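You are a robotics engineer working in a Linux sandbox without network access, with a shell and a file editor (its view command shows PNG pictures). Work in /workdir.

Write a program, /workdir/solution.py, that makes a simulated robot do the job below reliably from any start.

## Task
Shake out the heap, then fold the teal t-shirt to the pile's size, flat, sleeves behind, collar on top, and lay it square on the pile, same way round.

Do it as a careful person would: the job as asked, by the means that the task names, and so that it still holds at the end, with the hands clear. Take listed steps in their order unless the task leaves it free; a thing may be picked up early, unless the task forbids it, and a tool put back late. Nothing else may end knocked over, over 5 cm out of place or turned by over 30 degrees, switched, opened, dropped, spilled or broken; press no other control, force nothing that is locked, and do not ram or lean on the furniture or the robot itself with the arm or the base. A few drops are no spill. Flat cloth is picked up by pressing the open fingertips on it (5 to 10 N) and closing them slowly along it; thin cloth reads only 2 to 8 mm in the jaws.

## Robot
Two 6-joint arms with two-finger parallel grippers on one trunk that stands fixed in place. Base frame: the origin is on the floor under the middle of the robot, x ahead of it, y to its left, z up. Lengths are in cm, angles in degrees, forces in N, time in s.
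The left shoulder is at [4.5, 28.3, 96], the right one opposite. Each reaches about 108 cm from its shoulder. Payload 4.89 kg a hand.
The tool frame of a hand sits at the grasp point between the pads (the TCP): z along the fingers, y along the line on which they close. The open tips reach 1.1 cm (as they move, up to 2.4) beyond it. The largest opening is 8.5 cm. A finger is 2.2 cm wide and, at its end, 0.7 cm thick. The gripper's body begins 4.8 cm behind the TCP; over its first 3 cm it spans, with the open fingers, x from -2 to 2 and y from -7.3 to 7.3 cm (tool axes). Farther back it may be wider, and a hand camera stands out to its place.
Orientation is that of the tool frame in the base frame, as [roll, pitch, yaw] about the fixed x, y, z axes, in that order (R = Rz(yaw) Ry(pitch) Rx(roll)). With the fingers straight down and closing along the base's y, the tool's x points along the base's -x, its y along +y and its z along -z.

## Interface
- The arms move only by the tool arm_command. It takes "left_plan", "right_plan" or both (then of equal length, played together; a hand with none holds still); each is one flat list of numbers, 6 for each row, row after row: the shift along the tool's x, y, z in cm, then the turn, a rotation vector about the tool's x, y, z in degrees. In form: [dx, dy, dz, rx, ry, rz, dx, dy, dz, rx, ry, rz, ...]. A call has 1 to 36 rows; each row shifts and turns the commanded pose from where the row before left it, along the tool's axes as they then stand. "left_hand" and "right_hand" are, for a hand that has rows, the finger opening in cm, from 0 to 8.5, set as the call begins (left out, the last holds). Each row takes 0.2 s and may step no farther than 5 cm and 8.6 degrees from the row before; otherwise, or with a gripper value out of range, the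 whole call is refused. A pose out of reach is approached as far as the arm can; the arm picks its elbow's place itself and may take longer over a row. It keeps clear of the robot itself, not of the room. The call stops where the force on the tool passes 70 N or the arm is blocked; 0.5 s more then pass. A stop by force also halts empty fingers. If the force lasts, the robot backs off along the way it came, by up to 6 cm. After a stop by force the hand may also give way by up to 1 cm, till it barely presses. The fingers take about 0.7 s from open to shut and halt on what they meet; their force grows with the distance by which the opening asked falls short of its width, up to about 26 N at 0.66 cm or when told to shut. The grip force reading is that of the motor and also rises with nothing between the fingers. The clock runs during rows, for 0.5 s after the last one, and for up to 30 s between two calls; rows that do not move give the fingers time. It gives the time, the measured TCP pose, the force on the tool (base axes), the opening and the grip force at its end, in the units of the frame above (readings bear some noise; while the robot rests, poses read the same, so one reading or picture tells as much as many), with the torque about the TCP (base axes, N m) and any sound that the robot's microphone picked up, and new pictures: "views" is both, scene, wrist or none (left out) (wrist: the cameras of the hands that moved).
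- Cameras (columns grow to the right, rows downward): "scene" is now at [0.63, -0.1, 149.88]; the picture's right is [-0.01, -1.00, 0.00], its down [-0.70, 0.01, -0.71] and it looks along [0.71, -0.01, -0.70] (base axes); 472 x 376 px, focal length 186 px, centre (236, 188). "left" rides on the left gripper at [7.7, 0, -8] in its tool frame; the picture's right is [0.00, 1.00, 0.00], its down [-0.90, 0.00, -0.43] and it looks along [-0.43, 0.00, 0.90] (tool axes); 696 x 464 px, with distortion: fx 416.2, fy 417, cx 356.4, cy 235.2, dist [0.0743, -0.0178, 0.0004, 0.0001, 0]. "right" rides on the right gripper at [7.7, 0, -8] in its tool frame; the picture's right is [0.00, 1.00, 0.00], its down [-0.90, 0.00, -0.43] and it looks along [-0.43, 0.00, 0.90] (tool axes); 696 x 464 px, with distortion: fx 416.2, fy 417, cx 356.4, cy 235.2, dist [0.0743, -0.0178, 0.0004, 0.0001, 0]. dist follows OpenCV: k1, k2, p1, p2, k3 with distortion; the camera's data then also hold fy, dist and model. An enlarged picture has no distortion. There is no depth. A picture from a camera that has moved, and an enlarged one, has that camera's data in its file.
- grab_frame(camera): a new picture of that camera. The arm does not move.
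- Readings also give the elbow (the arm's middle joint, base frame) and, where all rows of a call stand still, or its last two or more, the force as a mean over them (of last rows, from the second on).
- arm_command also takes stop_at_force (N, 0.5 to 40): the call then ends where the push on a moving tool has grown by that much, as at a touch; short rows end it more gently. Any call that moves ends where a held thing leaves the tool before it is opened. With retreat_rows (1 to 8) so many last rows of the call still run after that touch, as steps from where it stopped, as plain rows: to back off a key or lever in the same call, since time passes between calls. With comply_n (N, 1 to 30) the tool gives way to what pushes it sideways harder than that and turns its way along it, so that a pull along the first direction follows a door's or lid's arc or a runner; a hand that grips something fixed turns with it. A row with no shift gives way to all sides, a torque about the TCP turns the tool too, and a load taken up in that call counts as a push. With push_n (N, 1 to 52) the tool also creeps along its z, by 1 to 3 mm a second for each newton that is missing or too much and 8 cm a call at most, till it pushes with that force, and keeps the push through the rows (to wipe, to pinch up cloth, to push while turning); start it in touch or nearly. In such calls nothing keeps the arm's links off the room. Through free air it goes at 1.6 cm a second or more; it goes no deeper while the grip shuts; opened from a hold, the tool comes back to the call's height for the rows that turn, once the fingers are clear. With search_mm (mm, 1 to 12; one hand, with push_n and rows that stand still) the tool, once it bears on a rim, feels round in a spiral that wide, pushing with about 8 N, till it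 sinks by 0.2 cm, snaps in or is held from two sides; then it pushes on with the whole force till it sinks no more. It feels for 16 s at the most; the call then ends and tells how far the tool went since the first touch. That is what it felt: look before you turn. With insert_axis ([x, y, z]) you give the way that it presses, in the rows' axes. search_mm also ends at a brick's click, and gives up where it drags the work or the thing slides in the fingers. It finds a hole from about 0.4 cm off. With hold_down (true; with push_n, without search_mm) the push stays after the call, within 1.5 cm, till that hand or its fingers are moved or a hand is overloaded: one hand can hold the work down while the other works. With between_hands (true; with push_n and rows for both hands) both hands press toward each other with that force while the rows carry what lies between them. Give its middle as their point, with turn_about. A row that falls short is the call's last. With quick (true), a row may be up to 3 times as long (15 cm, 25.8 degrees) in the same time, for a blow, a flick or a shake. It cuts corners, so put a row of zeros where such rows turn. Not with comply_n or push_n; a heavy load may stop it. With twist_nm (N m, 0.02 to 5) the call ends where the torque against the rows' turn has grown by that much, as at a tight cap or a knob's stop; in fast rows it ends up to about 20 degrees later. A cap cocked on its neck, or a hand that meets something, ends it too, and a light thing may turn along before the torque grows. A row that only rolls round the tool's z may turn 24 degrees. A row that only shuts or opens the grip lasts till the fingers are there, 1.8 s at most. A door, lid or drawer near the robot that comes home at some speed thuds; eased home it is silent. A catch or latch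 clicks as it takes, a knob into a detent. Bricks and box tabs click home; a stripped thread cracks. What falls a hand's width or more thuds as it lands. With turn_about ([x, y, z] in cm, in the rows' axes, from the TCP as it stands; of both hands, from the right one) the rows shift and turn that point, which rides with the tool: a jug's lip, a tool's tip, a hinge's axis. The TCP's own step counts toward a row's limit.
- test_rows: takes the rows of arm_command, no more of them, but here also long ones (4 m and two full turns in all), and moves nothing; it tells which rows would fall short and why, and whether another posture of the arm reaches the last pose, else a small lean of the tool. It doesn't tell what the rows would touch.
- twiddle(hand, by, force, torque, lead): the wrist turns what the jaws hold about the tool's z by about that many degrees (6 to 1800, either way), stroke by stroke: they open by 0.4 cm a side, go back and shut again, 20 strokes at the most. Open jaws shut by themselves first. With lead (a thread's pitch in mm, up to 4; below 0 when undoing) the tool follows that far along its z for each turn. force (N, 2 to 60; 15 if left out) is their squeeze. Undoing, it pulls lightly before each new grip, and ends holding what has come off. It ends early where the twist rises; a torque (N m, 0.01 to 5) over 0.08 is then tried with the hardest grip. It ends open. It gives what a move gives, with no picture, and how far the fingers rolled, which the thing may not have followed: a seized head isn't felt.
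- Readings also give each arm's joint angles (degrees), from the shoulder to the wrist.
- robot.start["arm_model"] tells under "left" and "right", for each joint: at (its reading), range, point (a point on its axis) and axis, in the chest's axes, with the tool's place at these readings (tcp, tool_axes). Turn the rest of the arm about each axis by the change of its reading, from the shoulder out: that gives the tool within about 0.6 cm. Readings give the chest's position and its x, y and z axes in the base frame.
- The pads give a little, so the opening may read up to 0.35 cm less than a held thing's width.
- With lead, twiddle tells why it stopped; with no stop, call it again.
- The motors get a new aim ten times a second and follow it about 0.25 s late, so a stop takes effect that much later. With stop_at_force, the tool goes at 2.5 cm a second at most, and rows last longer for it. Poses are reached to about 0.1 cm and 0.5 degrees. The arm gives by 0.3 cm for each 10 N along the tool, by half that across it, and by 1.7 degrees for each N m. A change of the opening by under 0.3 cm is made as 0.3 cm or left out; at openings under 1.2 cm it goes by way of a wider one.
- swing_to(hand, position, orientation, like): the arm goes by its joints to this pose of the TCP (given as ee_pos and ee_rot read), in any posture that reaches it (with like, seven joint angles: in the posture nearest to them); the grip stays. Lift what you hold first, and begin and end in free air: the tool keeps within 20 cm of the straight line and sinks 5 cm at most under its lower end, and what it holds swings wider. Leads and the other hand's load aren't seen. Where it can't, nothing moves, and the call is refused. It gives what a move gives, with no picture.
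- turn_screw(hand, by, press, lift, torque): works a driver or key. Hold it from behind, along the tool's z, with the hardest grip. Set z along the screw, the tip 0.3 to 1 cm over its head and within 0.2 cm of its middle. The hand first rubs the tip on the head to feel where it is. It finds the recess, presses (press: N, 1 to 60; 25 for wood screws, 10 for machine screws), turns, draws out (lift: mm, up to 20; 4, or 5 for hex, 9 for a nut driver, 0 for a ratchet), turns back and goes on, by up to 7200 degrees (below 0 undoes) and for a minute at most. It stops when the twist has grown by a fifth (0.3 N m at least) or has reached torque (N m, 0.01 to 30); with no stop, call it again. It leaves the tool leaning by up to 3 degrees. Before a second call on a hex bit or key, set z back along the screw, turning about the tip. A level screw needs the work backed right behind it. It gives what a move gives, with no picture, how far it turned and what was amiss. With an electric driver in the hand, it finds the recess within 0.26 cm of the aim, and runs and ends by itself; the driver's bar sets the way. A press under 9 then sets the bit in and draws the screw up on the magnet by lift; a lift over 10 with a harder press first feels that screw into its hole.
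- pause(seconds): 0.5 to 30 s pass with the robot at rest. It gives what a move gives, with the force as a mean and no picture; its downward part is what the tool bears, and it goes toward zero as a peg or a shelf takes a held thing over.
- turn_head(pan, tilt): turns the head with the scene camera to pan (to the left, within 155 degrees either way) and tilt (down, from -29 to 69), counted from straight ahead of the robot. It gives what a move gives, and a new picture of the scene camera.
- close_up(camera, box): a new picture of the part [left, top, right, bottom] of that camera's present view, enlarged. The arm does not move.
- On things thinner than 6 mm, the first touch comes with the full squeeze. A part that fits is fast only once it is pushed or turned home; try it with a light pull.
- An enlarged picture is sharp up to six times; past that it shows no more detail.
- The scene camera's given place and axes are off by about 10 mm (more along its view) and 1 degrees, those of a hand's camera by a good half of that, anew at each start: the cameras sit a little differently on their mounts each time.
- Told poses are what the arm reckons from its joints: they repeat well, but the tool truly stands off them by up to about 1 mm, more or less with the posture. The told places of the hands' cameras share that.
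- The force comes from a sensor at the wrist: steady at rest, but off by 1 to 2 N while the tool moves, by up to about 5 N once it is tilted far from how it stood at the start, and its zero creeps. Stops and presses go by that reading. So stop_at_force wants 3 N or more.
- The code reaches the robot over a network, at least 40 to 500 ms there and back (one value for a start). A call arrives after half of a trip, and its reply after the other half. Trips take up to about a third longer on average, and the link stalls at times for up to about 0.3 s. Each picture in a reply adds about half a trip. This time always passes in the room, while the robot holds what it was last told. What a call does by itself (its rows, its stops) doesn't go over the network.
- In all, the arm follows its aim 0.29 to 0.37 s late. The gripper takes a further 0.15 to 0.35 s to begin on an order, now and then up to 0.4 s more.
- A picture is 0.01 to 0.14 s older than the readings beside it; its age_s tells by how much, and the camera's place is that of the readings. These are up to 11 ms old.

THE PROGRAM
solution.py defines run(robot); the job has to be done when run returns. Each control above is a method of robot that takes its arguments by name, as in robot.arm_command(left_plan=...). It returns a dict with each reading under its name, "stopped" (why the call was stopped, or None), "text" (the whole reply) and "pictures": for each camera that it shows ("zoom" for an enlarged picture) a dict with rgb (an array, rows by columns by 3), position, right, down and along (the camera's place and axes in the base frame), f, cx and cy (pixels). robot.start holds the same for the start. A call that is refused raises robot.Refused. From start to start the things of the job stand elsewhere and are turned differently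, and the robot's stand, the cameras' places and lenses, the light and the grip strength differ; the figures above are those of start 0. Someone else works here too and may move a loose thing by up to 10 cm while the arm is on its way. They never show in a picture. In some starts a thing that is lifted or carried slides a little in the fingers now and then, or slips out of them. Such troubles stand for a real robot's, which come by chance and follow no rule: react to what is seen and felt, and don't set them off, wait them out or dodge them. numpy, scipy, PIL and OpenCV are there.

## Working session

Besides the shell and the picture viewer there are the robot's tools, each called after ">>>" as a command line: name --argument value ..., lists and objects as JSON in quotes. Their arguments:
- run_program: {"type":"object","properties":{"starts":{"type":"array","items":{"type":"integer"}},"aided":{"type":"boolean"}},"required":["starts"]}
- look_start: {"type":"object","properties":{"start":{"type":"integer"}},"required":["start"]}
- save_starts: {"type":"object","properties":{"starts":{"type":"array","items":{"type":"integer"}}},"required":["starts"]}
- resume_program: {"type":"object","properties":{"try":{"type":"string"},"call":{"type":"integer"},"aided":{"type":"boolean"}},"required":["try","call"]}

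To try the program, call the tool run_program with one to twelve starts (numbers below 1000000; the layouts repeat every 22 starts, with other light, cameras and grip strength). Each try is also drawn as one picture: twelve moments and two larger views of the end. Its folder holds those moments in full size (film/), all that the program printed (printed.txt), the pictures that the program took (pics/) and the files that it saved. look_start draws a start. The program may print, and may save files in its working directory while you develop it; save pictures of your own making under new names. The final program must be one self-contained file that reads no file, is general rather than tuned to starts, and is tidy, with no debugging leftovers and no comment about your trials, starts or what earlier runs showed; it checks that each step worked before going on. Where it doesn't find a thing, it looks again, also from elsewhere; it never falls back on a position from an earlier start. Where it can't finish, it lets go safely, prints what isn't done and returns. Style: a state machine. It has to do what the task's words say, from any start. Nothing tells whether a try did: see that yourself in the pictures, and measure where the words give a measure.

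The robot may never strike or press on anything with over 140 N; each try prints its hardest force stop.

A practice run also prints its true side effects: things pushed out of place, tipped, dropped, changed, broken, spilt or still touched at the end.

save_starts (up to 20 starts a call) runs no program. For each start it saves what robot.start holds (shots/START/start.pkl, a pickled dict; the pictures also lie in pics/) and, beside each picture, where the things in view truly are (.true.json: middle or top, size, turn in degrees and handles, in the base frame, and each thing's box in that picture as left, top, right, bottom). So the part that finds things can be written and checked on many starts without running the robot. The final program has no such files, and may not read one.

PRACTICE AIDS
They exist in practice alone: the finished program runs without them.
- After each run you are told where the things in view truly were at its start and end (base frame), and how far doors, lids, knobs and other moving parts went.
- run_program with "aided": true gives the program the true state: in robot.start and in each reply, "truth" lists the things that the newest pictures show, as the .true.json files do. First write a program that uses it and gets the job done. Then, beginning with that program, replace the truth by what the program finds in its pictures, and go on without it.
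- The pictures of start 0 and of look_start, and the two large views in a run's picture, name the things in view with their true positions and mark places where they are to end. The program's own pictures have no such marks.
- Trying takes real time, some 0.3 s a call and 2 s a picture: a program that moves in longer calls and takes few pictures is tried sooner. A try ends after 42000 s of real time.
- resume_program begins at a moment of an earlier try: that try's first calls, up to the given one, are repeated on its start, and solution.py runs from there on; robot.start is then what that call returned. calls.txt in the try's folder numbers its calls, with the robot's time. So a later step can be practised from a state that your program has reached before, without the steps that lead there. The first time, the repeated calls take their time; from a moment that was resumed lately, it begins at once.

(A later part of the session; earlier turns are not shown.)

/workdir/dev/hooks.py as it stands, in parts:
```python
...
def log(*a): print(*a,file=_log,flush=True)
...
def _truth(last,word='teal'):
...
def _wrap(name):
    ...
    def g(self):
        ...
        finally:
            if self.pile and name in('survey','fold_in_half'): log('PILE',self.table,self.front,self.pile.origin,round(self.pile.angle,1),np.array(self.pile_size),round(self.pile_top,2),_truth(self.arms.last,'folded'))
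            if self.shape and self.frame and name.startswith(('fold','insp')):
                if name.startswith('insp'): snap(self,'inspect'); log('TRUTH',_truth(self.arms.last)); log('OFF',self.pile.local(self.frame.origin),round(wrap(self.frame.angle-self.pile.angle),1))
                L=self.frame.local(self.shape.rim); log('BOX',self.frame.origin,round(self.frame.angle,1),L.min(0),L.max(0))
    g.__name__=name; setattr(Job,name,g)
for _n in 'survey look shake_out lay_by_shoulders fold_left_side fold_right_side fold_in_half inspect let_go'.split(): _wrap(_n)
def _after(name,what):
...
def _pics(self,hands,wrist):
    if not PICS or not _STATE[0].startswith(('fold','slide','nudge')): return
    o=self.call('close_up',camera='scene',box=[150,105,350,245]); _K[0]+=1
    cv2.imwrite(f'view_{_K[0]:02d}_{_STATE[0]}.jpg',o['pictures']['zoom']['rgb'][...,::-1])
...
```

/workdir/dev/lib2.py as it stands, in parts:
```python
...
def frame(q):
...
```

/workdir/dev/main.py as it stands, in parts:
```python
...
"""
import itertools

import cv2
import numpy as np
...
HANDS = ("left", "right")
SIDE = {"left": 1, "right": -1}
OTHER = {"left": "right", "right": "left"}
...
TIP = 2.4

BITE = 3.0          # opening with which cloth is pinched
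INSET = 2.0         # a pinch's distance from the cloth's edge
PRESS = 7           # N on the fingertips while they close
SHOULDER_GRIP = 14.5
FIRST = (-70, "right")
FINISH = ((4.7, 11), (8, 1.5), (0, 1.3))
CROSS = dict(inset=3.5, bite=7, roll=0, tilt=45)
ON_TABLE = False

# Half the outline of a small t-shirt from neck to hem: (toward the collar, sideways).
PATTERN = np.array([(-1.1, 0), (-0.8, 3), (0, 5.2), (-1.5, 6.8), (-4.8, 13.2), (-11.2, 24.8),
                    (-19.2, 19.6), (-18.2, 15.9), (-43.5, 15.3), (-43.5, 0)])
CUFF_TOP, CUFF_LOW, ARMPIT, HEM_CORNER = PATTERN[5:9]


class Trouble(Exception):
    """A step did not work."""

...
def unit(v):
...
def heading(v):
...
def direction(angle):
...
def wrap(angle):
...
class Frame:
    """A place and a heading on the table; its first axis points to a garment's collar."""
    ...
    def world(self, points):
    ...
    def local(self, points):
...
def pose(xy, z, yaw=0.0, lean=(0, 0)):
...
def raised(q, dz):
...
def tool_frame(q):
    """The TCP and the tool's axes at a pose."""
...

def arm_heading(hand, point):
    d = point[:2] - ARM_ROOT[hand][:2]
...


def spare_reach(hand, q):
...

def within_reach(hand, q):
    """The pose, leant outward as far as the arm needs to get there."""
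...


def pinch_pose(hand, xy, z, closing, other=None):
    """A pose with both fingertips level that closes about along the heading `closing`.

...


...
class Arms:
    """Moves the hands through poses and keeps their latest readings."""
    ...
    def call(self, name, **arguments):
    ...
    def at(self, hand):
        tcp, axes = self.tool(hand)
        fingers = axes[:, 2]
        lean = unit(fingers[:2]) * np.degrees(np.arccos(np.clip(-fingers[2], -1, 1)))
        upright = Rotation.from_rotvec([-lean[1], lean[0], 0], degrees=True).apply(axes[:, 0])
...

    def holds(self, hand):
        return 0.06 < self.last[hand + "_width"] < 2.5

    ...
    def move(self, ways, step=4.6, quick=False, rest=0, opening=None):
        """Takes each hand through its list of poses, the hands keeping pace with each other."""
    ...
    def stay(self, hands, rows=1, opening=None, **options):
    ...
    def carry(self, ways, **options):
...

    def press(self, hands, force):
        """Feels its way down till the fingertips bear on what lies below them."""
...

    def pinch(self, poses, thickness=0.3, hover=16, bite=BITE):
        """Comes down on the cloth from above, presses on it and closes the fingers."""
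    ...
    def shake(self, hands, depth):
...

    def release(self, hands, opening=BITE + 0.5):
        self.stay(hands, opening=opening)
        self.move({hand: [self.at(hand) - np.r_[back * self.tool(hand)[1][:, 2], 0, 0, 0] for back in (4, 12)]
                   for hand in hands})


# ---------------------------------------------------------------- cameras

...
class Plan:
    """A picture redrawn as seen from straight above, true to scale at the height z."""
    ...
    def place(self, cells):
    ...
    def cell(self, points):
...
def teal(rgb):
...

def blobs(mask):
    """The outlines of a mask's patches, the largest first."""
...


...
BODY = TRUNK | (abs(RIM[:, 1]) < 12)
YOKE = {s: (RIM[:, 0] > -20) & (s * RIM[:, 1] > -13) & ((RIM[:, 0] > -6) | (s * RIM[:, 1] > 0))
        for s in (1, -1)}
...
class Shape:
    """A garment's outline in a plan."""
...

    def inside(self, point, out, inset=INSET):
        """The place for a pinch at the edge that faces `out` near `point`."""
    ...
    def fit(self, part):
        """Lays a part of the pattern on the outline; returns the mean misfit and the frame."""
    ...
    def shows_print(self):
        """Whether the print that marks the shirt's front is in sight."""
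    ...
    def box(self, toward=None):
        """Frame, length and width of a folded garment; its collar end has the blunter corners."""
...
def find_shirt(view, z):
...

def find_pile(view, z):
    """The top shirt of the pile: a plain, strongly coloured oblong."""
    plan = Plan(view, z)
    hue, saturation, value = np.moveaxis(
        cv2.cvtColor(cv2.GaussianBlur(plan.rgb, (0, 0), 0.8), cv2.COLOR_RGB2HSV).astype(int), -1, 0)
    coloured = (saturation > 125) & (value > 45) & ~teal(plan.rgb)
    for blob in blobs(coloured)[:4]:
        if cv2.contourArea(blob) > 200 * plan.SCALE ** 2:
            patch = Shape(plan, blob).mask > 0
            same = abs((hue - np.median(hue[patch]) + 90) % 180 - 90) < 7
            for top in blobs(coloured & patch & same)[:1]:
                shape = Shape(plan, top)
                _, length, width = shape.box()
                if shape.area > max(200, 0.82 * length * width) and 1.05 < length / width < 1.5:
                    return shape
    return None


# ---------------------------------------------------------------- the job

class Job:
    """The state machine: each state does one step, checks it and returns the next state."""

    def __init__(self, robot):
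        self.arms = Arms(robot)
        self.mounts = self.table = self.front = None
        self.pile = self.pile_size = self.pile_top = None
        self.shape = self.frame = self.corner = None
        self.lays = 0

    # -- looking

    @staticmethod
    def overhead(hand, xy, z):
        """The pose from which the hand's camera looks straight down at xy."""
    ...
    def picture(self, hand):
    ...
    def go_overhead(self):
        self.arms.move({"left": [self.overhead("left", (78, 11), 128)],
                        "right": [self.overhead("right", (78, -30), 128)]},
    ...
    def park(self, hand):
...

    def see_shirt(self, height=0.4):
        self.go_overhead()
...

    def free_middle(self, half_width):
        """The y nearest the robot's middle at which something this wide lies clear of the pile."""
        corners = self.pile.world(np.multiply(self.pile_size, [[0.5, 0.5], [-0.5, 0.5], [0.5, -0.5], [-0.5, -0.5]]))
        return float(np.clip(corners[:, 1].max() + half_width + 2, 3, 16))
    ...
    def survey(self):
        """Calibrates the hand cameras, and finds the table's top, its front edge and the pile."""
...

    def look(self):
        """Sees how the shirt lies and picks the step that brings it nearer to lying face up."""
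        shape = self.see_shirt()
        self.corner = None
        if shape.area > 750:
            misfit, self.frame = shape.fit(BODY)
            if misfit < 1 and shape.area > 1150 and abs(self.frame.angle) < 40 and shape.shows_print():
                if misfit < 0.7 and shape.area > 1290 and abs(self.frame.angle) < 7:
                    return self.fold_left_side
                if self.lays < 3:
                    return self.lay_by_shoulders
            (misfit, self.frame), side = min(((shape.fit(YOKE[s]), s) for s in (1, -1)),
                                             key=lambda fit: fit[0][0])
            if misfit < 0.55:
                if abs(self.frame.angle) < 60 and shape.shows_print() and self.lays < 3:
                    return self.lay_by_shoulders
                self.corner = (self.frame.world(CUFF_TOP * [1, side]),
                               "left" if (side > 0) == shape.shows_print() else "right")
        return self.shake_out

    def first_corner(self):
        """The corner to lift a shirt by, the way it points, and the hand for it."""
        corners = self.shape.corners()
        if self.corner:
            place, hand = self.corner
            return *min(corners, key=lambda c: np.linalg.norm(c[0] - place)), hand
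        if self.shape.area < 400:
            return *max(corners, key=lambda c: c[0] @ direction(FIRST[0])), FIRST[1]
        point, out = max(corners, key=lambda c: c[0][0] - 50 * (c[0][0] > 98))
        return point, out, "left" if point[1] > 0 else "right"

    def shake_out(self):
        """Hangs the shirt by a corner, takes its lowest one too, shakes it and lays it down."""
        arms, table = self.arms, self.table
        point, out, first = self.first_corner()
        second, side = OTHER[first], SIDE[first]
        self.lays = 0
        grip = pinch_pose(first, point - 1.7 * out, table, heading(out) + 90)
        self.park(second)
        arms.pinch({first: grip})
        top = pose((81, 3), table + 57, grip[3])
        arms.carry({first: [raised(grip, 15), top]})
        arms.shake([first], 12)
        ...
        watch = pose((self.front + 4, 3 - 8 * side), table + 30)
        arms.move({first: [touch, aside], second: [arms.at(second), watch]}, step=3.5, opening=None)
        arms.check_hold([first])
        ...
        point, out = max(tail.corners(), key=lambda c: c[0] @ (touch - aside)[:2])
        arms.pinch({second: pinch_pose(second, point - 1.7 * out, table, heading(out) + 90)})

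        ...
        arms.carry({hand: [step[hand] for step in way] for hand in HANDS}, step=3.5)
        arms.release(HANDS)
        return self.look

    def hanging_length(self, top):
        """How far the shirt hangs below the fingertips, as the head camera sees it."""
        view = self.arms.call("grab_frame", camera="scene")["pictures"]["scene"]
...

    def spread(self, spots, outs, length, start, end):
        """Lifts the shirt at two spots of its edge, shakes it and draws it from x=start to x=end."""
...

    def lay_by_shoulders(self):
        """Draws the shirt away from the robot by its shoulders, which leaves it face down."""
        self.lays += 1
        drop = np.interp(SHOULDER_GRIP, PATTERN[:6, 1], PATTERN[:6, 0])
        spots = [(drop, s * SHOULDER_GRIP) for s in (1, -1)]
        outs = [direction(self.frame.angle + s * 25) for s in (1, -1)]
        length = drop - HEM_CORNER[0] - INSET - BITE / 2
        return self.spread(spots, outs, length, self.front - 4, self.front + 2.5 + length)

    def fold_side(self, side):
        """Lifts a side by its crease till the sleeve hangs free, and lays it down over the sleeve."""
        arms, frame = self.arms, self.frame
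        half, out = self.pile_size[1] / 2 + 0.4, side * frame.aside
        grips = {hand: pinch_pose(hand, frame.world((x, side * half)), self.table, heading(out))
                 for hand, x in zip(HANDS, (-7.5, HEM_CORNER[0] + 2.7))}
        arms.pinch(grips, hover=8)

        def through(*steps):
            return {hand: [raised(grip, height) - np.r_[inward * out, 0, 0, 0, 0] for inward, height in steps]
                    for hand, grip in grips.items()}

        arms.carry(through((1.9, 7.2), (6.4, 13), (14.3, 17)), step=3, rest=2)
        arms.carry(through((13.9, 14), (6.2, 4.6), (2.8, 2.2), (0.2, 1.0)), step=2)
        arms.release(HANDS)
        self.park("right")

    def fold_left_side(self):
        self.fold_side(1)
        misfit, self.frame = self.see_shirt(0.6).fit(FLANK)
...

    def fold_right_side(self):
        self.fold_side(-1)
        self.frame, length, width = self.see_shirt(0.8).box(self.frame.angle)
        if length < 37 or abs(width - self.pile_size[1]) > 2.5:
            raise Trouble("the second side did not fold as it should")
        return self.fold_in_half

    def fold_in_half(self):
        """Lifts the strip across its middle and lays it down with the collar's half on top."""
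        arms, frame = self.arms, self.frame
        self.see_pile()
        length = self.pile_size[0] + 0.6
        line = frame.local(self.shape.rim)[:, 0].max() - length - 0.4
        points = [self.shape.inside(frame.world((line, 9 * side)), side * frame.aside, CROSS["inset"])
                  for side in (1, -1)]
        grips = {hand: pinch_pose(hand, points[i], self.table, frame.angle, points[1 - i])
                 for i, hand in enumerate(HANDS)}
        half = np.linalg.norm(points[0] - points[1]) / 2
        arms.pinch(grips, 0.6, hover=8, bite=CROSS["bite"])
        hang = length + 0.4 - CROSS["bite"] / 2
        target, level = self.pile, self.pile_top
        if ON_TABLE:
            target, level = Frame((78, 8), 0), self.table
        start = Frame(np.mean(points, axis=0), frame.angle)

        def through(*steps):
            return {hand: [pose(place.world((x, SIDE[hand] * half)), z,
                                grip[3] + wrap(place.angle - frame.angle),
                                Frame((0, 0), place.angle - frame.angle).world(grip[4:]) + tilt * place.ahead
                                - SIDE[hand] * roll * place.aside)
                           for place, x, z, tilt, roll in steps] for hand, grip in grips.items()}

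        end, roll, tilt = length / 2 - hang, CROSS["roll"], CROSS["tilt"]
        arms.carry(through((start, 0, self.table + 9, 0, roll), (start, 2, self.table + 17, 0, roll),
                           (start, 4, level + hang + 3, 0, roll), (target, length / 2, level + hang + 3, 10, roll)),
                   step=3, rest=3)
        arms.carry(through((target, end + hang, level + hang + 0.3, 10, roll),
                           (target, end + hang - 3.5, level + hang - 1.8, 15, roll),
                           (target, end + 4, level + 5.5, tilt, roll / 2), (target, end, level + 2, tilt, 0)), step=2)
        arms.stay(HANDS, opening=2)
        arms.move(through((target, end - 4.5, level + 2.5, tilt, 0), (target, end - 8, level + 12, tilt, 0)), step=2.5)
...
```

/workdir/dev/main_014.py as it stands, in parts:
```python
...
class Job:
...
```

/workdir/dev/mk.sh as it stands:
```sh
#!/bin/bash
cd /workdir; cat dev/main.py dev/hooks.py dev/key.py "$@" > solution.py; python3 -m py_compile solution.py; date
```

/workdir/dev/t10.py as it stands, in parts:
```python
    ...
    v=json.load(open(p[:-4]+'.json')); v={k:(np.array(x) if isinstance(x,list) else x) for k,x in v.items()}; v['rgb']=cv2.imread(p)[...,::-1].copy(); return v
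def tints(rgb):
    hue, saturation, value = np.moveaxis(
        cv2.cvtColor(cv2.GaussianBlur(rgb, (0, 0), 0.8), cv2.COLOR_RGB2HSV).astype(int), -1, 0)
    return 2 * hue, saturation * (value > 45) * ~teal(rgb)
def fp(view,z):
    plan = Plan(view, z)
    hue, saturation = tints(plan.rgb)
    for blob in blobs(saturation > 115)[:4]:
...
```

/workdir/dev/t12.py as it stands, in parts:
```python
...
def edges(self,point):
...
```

View /workdir/pics/m.png

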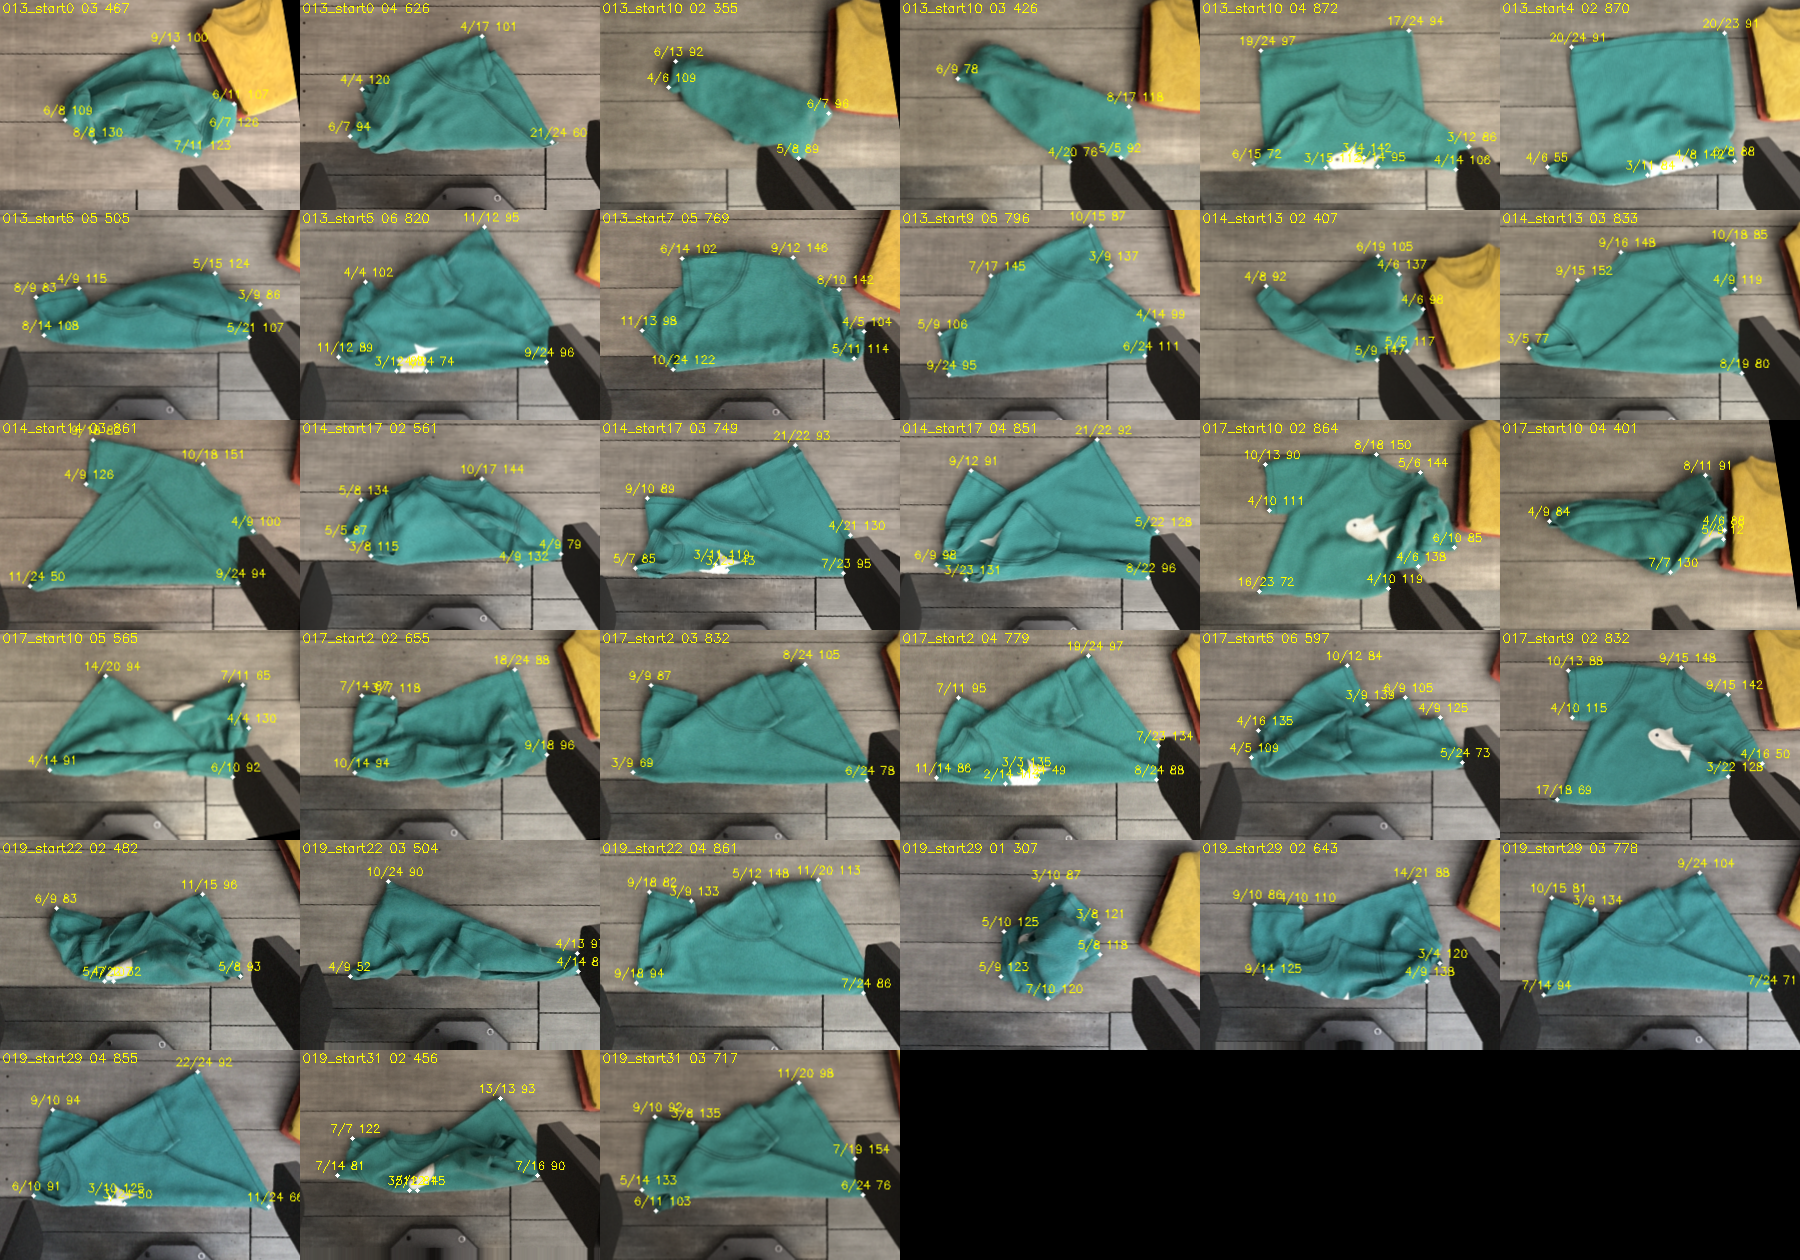

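```bash
cd /workdir; python3 - <<'E'
s=open('dev/main.py').read()
def rep(a,b,n=1):
    global s
    assert s.count(a)>=1,a
    s=s.replace(a,b) if n==0 else s.replace(a,b,n)
def between(a,b,new):
    global s
    i=s.index(a); j=s.index(b,i) if b else len(s)
    s=s[:i]+new+s[j:]

rep("import itertools\n","import itertools\nfrom contextlib import suppress\n")
between("BITE = 3.0","# Half the outline",'''BITE = 3.0          # opening with which cloth is pinched
INSET = 2.0         # a pinch's distance from the cloth's edge
PRESS = 7           # N on the fingertips while they close
SHOULDER = 14.5     # how far from its middle the shirt is held to lay it flat

# The last fold: a wide bite makes a ridge that carries every layer, and hands that roll
# inward keep the sides from flaring. The left hand leans more, to reach across to the pile.
WIDE_BITE = 7.5
LEAN = {"left": 24, "right": 10}
ROLL = 24
SPLAY = 3.3         # how far the collar's end hangs ahead of the hands
MOST_TILT = 50

TOLERANCE = 2.3     # by how much the folded shirt may differ from the pile
MOST_SHAKES, MOST_LAYS, MOST_FOLDS, MOST_TROUBLES = 12, 3, 3, 12

''')
rep("SHOULDER_GRIP","SHOULDER",0)
rep('''def arm_heading(hand, point):''','''def pose_of(tip, axes, yaw):
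    """The pose with these fingertips and tool axes, its yaw counted near the one given."""
    lean = unit(axes[:2, 2]) * np.degrees(np.arccos(np.clip(-axes[2, 2], -1, 1)))
    upright = Rotation.from_rotvec([-lean[1], lean[0], 0], degrees=True).apply(axes[:, 0])
    return np.array([*tip, yaw + wrap(heading(-upright) - yaw), *lean])


def arm_heading(hand, point):''')
between("def within_reach","def pinch_pose",'''def within_reach(hand, q, outward=None):
    """The pose, leant outward as far as the arm needs to get there."""
    q = q.copy()
    for _ in range(75):
        if spare_reach(hand, q) > 0.6:
            return q
        q[4:] += direction(arm_heading(hand, q)) if outward is None else outward
    raise Trouble(f"the {hand} hand cannot reach {q[:3].round()}")


def ridge_pose(hand, frame, spot, z, roll=0, tilt=0):
    """A pose that closes along a garment, rolled toward its middle and tilted toward its collar."""
    side = SIDE[hand]
    turn = Rotation.from_euler("yxz", [-tilt, -side * (LEAN[hand] + roll), frame.angle], degrees=True)
    axes = turn.as_matrix() @ tool_frame(pose((0, 0), 0, -90 * side))[1]
    return pose_of([*frame.world(spot), z], axes, frame.angle - 90 * side)


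''')
between('''        fingers = axes[:, 2]
        lean = unit''','''    def holds''','''        q = pose_of(tcp + TIP * axes[:, 2], axes, self.yaw[hand])
        self.yaw[hand] = q[3]
        return q

''')
rep('''    def press(self, hands, force):''','''    def feel(self, hand, depth):
        """Goes down till the fingertips touch something, and returns their height."""
        plan = {hand + "_plan": [0, 0, 1, 0, 0, 0] * depth}
        if not self.call("arm_command", stop_at_force=4, **plan).get("stopped"):
            raise Trouble(f"the {hand} hand felt nothing below it")
        return self.at(hand)[2]

    def press(self, hands, force):''')
rep('''    def inside(self, point, out, inset=INSET):''','''    def edges(self, corner, longest=24):
        """The two straight edges that leave a corner, the shorter one first."""
        first, found = np.argmin(np.linalg.norm(self.rim - corner, axis=1)), []
        for way in (1, -1):
            line = self.rim[(first + way * np.arange(2, int(longest / self.STEP))) % len(self.rim)]
            n = 4
            while n < len(line) - 1 and np.ptp(line[:n + 1] @ direction(heading(line[n] - line[0]) + 90)) < 0.7:
                n += 1
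            found.append(line[n - 1] - corner)
        return sorted(found, key=np.linalg.norm)

    def unlike_sleeve(self, corner):
        """How little a corner looks like a sleeve's tip: square, with a cuff for one edge."""
        short, long = self.edges(corner)
        return (abs(np.linalg.norm(short) - np.linalg.norm(CUFF_TOP - CUFF_LOW))
                + max(0, np.linalg.norm(long) - 15) / 2
                + abs(abs(wrap(heading(long) - heading(short))) - 87) / 8)

    def inside(self, point, out, inset=INSET):''')
rep('''def blobs(mask):''','''def tints(rgb):
    """Hue and strength of the colours, leaving out the dark and the teal."""
    hsv = cv2.cvtColor(cv2.GaussianBlur(rgb, (0, 0), 0.8), cv2.COLOR_RGB2HSV).astype(int)
    return 2 * hsv[..., 0], hsv[..., 1] * (hsv[..., 2] > 45) * ~teal(rgb)


def blobs(mask):''')
between("def find_pile","# ---------------------------------------------------------------- the job",'''def find_pile(view, z):
    """The top shirt of the pile: a plain, strongly coloured oblong."""
    plan = Plan(view, z)
    hue, strength = tints(plan.rgb)
    for blob in blobs(strength > 115)[:4]:
        if cv2.contourArea(blob) < 150 * plan.SCALE ** 2:
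            break
        depths = Shape(plan, blob).depths
        inner, around = depths > 1, abs(depths + 3) < 1
        strong = strength > (np.median(strength[inner]) + np.median(strength[around])) / 2
        same = abs(wrap(hue - np.median(hue[inner]))) < 23
        for top in blobs(strong & same & (depths > -3))[:1]:
            shape = Shape(plan, top)
            _, length, width = shape.box()
            if shape.area > max(200, 0.82 * length * width) and 1.05 < length / width < 1.5:
                return shape
    return None


''')
between("class Job:","    # -- looking",'''class Job:
    """The state machine: each state does one step, checks it and returns the next state."""

    def __init__(self, robot):
        self.arms = Arms(robot)
        self.mounts = self.table = self.front = None
        self.pile = self.pile_size = self.pile_top = self.pile_hue = None
        self.shape = self.frame = self.sleeve = None
        self.shakes = self.lays = self.folds = self.troubles = self.misses = 0
        self.drawn = 0.0
        self.undone = "the shirt is not shaken out, folded or laid on the pile"

''')
rep('''self.overhead("left", (78, 11), 128)''','''self.overhead("left", (74, 11), 128)''')
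between("    def see_shirt","    def free_middle",'''    def picture_from(self, hand, xy, height):
        self.arms.move({hand: [self.overhead(hand, xy, self.table + height)]}, quick=True, rest=1, opening=8.5)
        return self.picture(hand)

    def level(self, xy):
        """The height of what lies under the shirt at xy."""
        on_pile = (abs(self.pile.local(xy)) < self.pile_size / 2 + 2.5).all()
        return self.pile_top if on_pile else self.table

    def see_shirt(self, height=0.4):
        self.go_overhead()
        shape = find_shirt(self.picture("left"), self.table + height)
        if not shape or shape.middle[1] < -10:
            view = self.picture("right")
            shape = find_shirt(view, self.table + height) or shape
            shape = shape and find_shirt(view, self.level(shape.middle) + height) or shape
        if not shape:
            self.park("right")
            shape = find_shirt(self.picture_from("left", (90, 20), 45), self.table + height)
        if not shape:
            raise Trouble("the shirt is not in sight")
        self.shape = shape
        return shape

    def see_pile(self):
        """Finds the pile, feels its height once, and measures it from straight above."""
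        self.park("left")
        for spot in ((78, -30), (76, -48), (80, -12), (76, 8)):
            shape = find_pile(self.picture_from("right", spot, 55), self.table + 3)
            if not shape:
                continue
            if self.pile_top is None:
                self.arms.move({"right": [pose(shape.middle, self.table + 15)]}, quick=True, opening=0)
                self.pile_top = self.arms.feel("right", 14)
                self.arms.move({"right": [raised(self.arms.at("right"), 10)]})
            shape = find_pile(self.picture_from("right", shape.middle, 44), self.pile_top - 1)
            if shape:
                self.pile, *size = shape.box()
                self.pile_size = np.add(size, 0.4)
                self.pile_hue = np.median(tints(shape.plan.rgb)[0][shape.mask > 0])
                return
        raise Trouble("the pile is not in sight")

''')
rep('''np.multiply(self.pile_size, [[0.5, 0.5], [-0.5, 0.5], [0.5, -0.5], [-0.5, -0.5]]))''','''self.pile_size / 2 * list(itertools.product((1, -1), repeat=2)))''')
between("    def look(self):","        top = pose((81, 3)",'''    def look(self):
        """Sees how the shirt lies and picks the step that brings it nearer to lying face up."""
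        shape = self.see_shirt()
        self.sleeve = None
        if shape.area > 750:
            may_lay = shape.shows_print() and self.lays < MOST_LAYS
            misfit, self.frame = shape.fit(BODY)
            if shape.shows_print() and misfit < 0.7 and shape.area > 1290 and abs(self.frame.angle) < 7:
                return self.fold_left_side
            if may_lay and misfit < 1 and shape.area > 1150 and abs(self.frame.angle) < 40:
                return self.lay_by_shoulders
            (misfit, self.frame), side = min(((shape.fit(YOKE[s]), s) for s in (1, -1)),
                                             key=lambda fit: fit[0][0])
            if misfit < 0.55:
                if may_lay and abs(self.frame.angle) < 60:
                    return self.lay_by_shoulders
                self.sleeve = (self.frame.world(CUFF_TOP * [1, side]),
                               "left" if (side > 0) == shape.shows_print() else "right")
        return self.shake_out if self.shakes < MOST_SHAKES else self.give_up

    def first_grip(self):
        """The hand and pose to lift the shirt with, at a sleeve's tip where one shows."""
        shape = self.shape

        def rank(corner):
            if self.sleeve:
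                return np.linalg.norm(corner - self.sleeve[0])
            if shape.area < 450:
                return -corner @ direction(-70)
            return shape.unlike_sleeve(corner) - corner[0] / 10

        corners = sorted((corner for corner, _ in shape.corners()), key=rank)
        corner = corners[self.misses % len(corners)]
        hand = "left" if corner[1] > 0 else "right"
        if self.sleeve and not self.misses:
            hand = self.sleeve[1]
        inward = unit(sum(shape.edges(corner, 6.5)))
        spot = corner + 1.7 * inward
        return hand, pinch_pose(hand, spot, self.level(spot), heading(inward) + 90)

    def shake_out(self):
        """Hangs the shirt by a corner, takes its lowest one too, shakes it and lays it down."""
        arms, table = self.arms, self.table
        self.undone = "the shirt is not shaken out, folded or laid on the pile"
        self.shakes, self.lays = self.shakes + 1, 0
        first, grip = self.first_grip()
        second, side = OTHER[first], SIDE[first]
        self.park(second)
        arms.pinch({first: grip})
''')
rep('''        arms.carry({first: [raised(grip, 15), top]})''','''        clear = 44 if self.level(self.shape.middle) > table else 15
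        arms.carry({first: [raised(grip, clear), top]})''')
rep('''        arms.move({first: [touch, aside], second: [arms.at(second), watch]}, step=3.5, opening=None)''','''        arms.move({first: [touch, aside], second: [arms.at(second), watch]}, step=3.5)''')
rep('''        arms.pinch({second: pinch_pose(second, point - 1.7 * out, table, heading(out) + 90)})''','''        arms.pinch({second: pinch_pose(second, point - 1.7 * out, self.level(point), heading(out) + 90)})''')
rep('''        arms.release(HANDS)
        return self.look

    def hanging_length''','''        arms.release(HANDS)
        self.misses, self.undone = 0, "the shirt is not folded or laid on the pile"
        return self.look

    def hanging_length''')
between("    def spread(","    def fold_side",'''    def lay_by_shoulders(self):
        """Lifts the shirt by its shoulders, shakes it and draws it out flat, collar ahead."""
        arms, table = self.arms, self.table
        self.lays += 1
        drop = np.interp(SHOULDER, PATTERN[:6, 1], PATTERN[:6, 0])
        outs = {hand: direction(self.frame.angle + 25 * SIDE[hand]) for hand in HANDS}
        spots = {hand: self.shape.inside(self.frame.world((drop, SHOULDER * SIDE[hand])), outs[hand])
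                 for hand in HANDS}
        grips = {hand: pinch_pose(hand, spots[hand], self.level(spots[hand]), heading(outs[hand]))
                 for hand in HANDS}
        line = spots["left"] - spots["right"]
        span, turn, middle = np.linalg.norm(line) + 0.3, 90 - heading(line), max(12, self.free_middle(23))
        arms.pinch(grips)

        def through(*steps):
            return {hand: [pose((x, middle + SIDE[hand] * span / 2), table + height, grip[3] + turn)
                           for x, height in steps] for hand, grip in grips.items()}

        length = drop - HEM_CORNER[0] - INSET - BITE / 2
        start, end = self.front - 4, self.front + 2.5 + length
        arms.carry({hand: [raised(grips[hand], 12), *way] for hand, way in through((74, length + 9)).items()})
        arms.shake(HANDS, 8)
        arms.carry(through((start, length + 2), (start + 7, length - 2),
                           (end - 4.7, 11), (end - 8, 1.5), (end, 1.3)), step=3.5)
        arms.release(HANDS)
        return self.look

''')
rep('''self.pile_size[1] / 2 + 0.4, side''','''self.pile_size[1] / 2 - 0.2, side''')
between("    def fold_right_side",None,'''    def fold_right_side(self):
        self.fold_side(-1)
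        self.see_strip()
        return self.draw_pile_near

    def see_strip(self):
        self.frame, length, width = self.see_shirt(0.8).box(self.frame.angle)
        if length < 37 or abs(width - self.pile_size[1]) > TOLERANCE:
            raise Trouble("the sides are not folded as they should be")

    def hang(self):
        """How far the collar's end hangs below the hands in the last fold."""
        return self.pile_size[0] + 0.3 - WIDE_BITE / 2

    def tilt_to_reach(self, nearer=0.0):
        """The least tilt with which the hands reach over the pile's far end, or None."""
        length, width = self.pile_size
        for tilt in range(10, MOST_TILT + 1, 5):
            poses = {hand: ridge_pose(hand, self.pile, (length / 2 - SPLAY - nearer, SIDE[hand] * (width / 2 - 2.5)),
                                      self.pile_top + self.hang(), ROLL, tilt) for hand in HANDS}
            if all(spare_reach(hand, q) > 0.8 for hand, q in poses.items()):
                return tilt
        return None

    def slide_pile(self, distance):
        """Slides the pile along its length, pushing low on one end with the open fingertips."""
        pile, way = self.pile, np.sign(distance)
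        touch = -way * (self.pile_size[0] / 2 + 1.3)
        lean = pile.ahead * (24 if way > 0 else 0)
        path = [within_reach("right", pose(pile.world((touch + x, 0)), self.table + height, pile.angle, lean),
                             pile.ahead)
                for x, height in ((-3 * way, 16), (-3 * way, -0.1), (distance, -0.1),
                                  (distance - 2.5 * way, -0.1), (distance - 3 * way, 16))]
        self.arms.move({"right": path[:1]}, quick=True, opening=8.5)
        self.arms.move({"right": path[1:2]}, step=3)
        self.arms.move({"right": path[2:3]}, step=0.6)
        self.arms.move({"right": path[3:]}, step=3)

    def draw_pile_near(self):
        """Draws the pile nearer for the while, if the left hand cannot reach over it."""
        self.see_pile()
        for _ in range(3):
            if self.tilt_to_reach():
                break
            before = self.pile
            distance = next((d for d in np.arange(0.5, 12, 0.5) if self.tilt_to_reach(d)), 12)
            self.slide_pile(-distance - 0.5)
            self.see_pile()
            self.drawn -= before.local(self.pile.origin)[0]
        if not self.tilt_to_reach():
            raise Trouble("the pile is out of reach")
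        return self.fold_in_half

    def fold_in_half(self):
        """Lifts the strip across its middle and lays it on the pile, the collar's half on top."""
        self.see_strip()
        self.folds += 1
        arms, strip, pile, level = self.arms, self.frame, self.pile, self.pile_top
        length, hang, tilt = self.pile_size[0], self.hang(), self.tilt_to_reach()
        line = strip.local(self.shape.rim)[:, 0].max() - hang - WIDE_BITE / 2
        asides = {hand: strip.local(self.shape.inside(strip.world((line, 9 * side)), side * strip.aside,
                                                      INSET + (LEAN[hand] - 10) / 40))[1]
                  for hand, side in SIDE.items()}

        def through(*steps):
            return {hand: [ridge_pose(hand, frame, (x, asides[hand]), *rest) for frame, x, *rest in steps]
                    for hand in HANDS}

        arms.pinch({hand: way[0] for hand, way in through((strip, line, self.table)).items()},
                   thickness=0.6, hover=8, bite=WIDE_BITE)
        far, near = length / 2 - SPLAY, length / 2 - hang
        arms.carry(through((strip, line, self.table + 9, ROLL), (strip, line + 2, self.table + 17, ROLL),
                           (strip, line + 4, level + hang + 3, ROLL), (pile, far, level + hang + 3, ROLL, tilt)),
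                   step=3, rest=3)
        arms.carry(through((pile, far, level + hang - 1.8, ROLL, tilt),
                           (pile, near + 4, level + 5.5, ROLL / 2, max(tilt, 45)),
                           (pile, near, level + 2.5, 0, 50)), step=2)
        arms.release(HANDS, opening=3.2, step=1.5)
        self.undone = "the shirt does not lie neatly on the pile"
        return self.inspect

    def inspect(self):
        """Checks that the shirt is a neat oblong, face up, that just covers the pile."""
        self.park("left")
        shape = find_shirt(self.picture_from("right", self.pile.origin, 44), self.pile_top + 1.5)
        if not shape:
            raise Trouble("the shirt is not on the pile")
        self.shape = shape
        self.frame, *size = shape.box(self.pile.angle)
        hue, strength = tints(shape.plan.rgb)
        pile = blobs((strength > 115) & (abs(wrap(hue - self.pile_hue)) < 20) & (shape.depths > -8))
        both = np.vstack([shape.rim, *(shape.plan.place(blob[:, 0, ::-1]) for blob in pile)])
        spread = np.ptp(self.frame.local(both), axis=0) - np.minimum(size, self.pile_size)
        if spread.max() > TOLERANCE or shape.area < 0.83 * np.prod(size) or not shape.shows_print():
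            print("The shirt does not lie neatly on the pile.")
            return self.look if self.folds < MOST_FOLDS else self.give_up
        self.undone = None
        return self.put_pile_back if self.drawn > 1.5 else None

    def put_pile_back(self):
        distance, self.drawn = self.drawn, 0.0
        self.slide_pile(distance)
        self.pile = Frame(self.pile.world((distance, 0)), self.pile.angle)
        return self.inspect

    def let_go(self):
        """Sets down on the free table what the hands may hold, and takes them clear."""
        arms = self.arms
        if self.table is None:
            return
        shut = {hand: arms.at(hand) for hand in HANDS if arms.last[hand + "_width"] < 2.5}
        if any(q[2] > self.table + 8 for q in shut.values()):
            shift = (78, 10) - np.mean([q[:2] for q in shut.values()], axis=0)
            with suppress(Trouble):
                for hand in set(HANDS) - set(shut):
                    self.withdraw(hand)
                arms.move({hand: [pose(q[:2] + shift * part, z, q[3], q[4:]) for part, z in
                                  ((0, max(q[2], self.table + 14)), (1, max(q[2], self.table + 14)), (1, self.table + 8))]
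                           for hand, q in shut.items()})
        with suppress(Trouble):
            arms.stay(HANDS, opening=5)
        for hand in sorted(HANDS, key=lambda hand: arms.at(hand)[0]):
            self.withdraw(hand)

    def withdraw(self, hand):
        with suppress(Trouble):
            q = self.arms.at(hand)
            self.arms.move({hand: [raised(q, max(0, self.table + 20 - q[2]))]})
            self.park(hand)

    def recover(self):
        """After a step that failed: lets go, and starts over from what there is to see."""
        self.troubles, self.misses = self.troubles + 1, self.misses + 1
        self.let_go()
        if self.troubles >= MOST_TROUBLES:
            return self.give_up
        if self.pile is None:
            return self.survey
        return self.look if self.undone else self.inspect

    def give_up(self):
        self.let_go()
        if self.drawn > 1.5:
            with suppress(Trouble):
                self.put_pile_back()
        print(f"Not done: {self.undone or 'the last check of the pile'}.")


def run(robot):
    job = Job(robot)
    state = job.survey
    while state:
        try:
            state = state()
        except Trouble as trouble:
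            print(f"{state.__name__}: {trouble}")
            state = job.recover
''')
rep('''    def release(self, hands, opening=BITE + 0.5):''','''    def release(self, hands, opening=BITE + 0.5, step=4.6):''')
rep('''                   for hand in hands})


# ---------------------------------------------------------------- cameras''','''                   for hand in hands}, step)


# ---------------------------------------------------------------- cameras''')
open('dev/main.py','w').write(s)
E
python3 -m pyflakes dev/main.py 2>/dev/null; cat > dev/t13.py <<'E'
import sys,numpy as np,glob,re
sys.path.insert(0,'dev'); import main; from main import *
np.set_printoptions(precision=1,suppress=True)
P={}
for f in glob.glob('runs/01[34]_start*/log.txt'):
    for l in open(f):
        m=re.match(r'PILE \S+ \S+ \[ *(\S+) +(\S+) *\] (\S+)',l)
        if m: P[int(f.split('start')[1].split('/')[0])]=[float(x) for x in m.groups()]
if __name__=='__main__':
  F=Frame((80,0),0)
  for h in HANDS: print(h,ridge_pose(h,F,(0,0),80),ridge_pose(h,F,(0,0),80,24,50),tool_frame(ridge_pose(h,F,(0,0),80,24,50))[1].T)
  for k in sorted(P):
    j=Job.__new__(Job); j.pile=Frame(P[k][:2],P[k][2]); j.pile_size=np.array([22.55,18.65]); j.pile_top=77.2
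    d=next(d for d in np.arange(0,15,.5) if j.tilt_to_reach(d)); t=j.tilt_to_reach(d)
    near=j.pile_size[0]/2-j.hang()-d
    print(k,P[k],'pull',d,'tilt',t,'mid',round(spare_reach('left',ridge_pose('left',j.pile,(near+4,6.8),82.7,12,max(t,45))),1),'end',round(spare_reach('left',ridge_pose('left',j.pile,(near,6.8),79.7,0,50)),1))
E
python3 dev/t13.py
```

```text
left [ 80.   0.  80. -90.   0. -24.] [ 80.    0.   80.  -66.5  54.8 -34.1] [[-0.   0.7 -0.7]
 [ 0.6  0.6  0.5]
 [ 0.8 -0.5 -0.4]]
right [80.  0. 80. 90.  0. 10.] [80.   0.  80.  73.8 52.3 24.6] [[-0.  -0.8 -0.6]
 [-0.6  0.4 -0.6]
 [ 0.8  0.4 -0.5]]
0 [87.7, -32.8, 25.3] pull 0.0 tilt 25 mid 2.2 end 0.2
1 [90.2, -28.4, -18.4] pull 6.0 tilt 50 mid 12.1 end 15.3
2 [80.2, -31.3, 18.5] pull 0.0 tilt 10 mid 9.8 end 8.2
3 [77.5, -40.0, 2.6] pull 0.0 tilt 30 mid 7.3 end 7.2
4 [82.7, -25.3, 8.2] pull 0.0 tilt 10 mid 14.4 end 14.4
5 [85.9, -32.4, -17.0] pull 4.5 tilt 50 mid 11.6 end 14.3
6 [81.3, -38.4, -22.8] pull 6.0 tilt 50 mid 11.9 end 14.8
7 [80.1, -27.3, -20.5] pull 0.0 tilt 35 mid 14.5 end 18.0
8 [85.4, -36.2, 19.5] pull 1.5 tilt 25 mid 2.9 end 1.2
9 [85.9, -31.1, 11.4] pull 0.0 tilt 25 mid 7.5 end 7.0
10 [82.4, -38.2, -3.4] pull 3.5 tilt 45 mid 8.6 end 9.4
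11 [82.9, -40.7, -7.2] pull 6.5 tilt 45 mid 8.9 end 10.0
12 [79.3, -33.9, -9.0] pull 0.0 tilt 35 mid 11.5 end 13.3
13 [78.3, -32.3, 15.6] pull 0.0 tilt 10 mid 10.8 end 9.4
14 [90.0, -35.6, -8.0] pull 9.0 tilt 45 mid 9.9 end 11.6
15 [83.1, -41.4, 11.3] pull 6.0 tilt 35 mid 3.9 end 2.6
16 [81.0, -38.1, -14.1] pull 3.5 tilt 50 mid 10.2 end 12.3
17 [79.0, -39.6, -15.6] pull 3.5 tilt 50 mid 10.4 end 12.6
18 [86.3, -30.1, -21.1] pull 4.5 tilt 50 mid 12.5 end 15.7
19 [84.8, -24.5, 4.4] pull 0.0 tilt 15 mid 13.7 end 14.4
20 [90.4, -27.0, 25.0] pull 0.0 tilt 30 mid 4.8 end 3.2
21 [89.0, -25.3, -11.9] pull 1.5 tilt 50 mid 11.2 end 14.0
```

```bash
cd /workdir; python3 - <<'E'
s=open('dev/hooks.py').read()
s=s.replace("'survey look shake_out lay_by_shoulders fold_left_side fold_right_side fold_in_half inspect let_go'","'survey look shake_out lay_by_shoulders fold_left_side fold_right_side draw_pile_near fold_in_half inspect put_pile_back recover give_up'")
s=s.replace("""if self.pile and name in('survey','fold_in_half'): log('PILE',self.table,self.front,self.pile.origin,round(self.pile.angle,1),np.array(self.pile_size),round(self.pile_top,2),_truth(self.arms.last,'folded'))""",
"""if self.pile and name in('survey','draw_pile_near'): log('PILE',round(self.table,2),round(self.front,1),self.pile.origin,round(self.pile.angle,1),np.array(self.pile_size),round(self.pile_top,2),'drawn',round(self.drawn,1),'tilt',self.tilt_to_reach(),_truth(self.arms.last,'folded'))""")
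s=s.replace("log('TRUTH',_truth(self.arms.last));","log('TRUTH',self.arms.last.get('truth'));")
s=s.replace("('fold','slide','nudge')","('fold_in',)").replace("box=[150,105,350,245]","box=[220,110,350,220]")
open('dev/hooks.py','w').write(s)
E
cat > dev/dry5.py <<'E'
def fake(job,poly,frame):
    plan=Plan(job.v,73); m=np.zeros(plan.rgb.shape[:2],np.uint8)
    cv2.fillPoly(m,[np.int32(plan.cell(frame.world(poly))[:,::-1])],1); job.shape=Shape(plan,blobs(m)[0]); job.frame=frame; return job.shape
def run(robot):
    global PICS
    PICS=False
    job=Job(robot); job.survey(); job.v=dict(job.picture('right'),position=np.array([78,0,141.]))
    job.draw_pile_near()
    Arms.check_hold=lambda s,h:None
    Arms.pinch=lambda s,poses,**k:s.move({h:[raised(q,24),raised(q,12)] for h,q in poses.items()},quick=True,opening=0.7)
    strip=np.array([(0,9.3),(-43,9.3),(-43,-9.3),(0,-9.3)]); F=Frame((103.5,19),0)
    Job.see_strip=lambda s:(s.go_overhead(),fake(s,strip,F))
    try: job.fold_in_half()
    except Trouble as e:
        log('TROUBLE',e,job.arms.last['text'][:600]); job.let_go()
    job.park('left')
    if job.drawn>1.5:
        job.put_pile_back(); e=job.pile; job.see_pile(); log('BACK',e.local(job.pile.origin),round(job.pile.angle-e.angle,1))
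E
dev/mk.sh dev/dry5.py
```

```text
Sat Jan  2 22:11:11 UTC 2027
```

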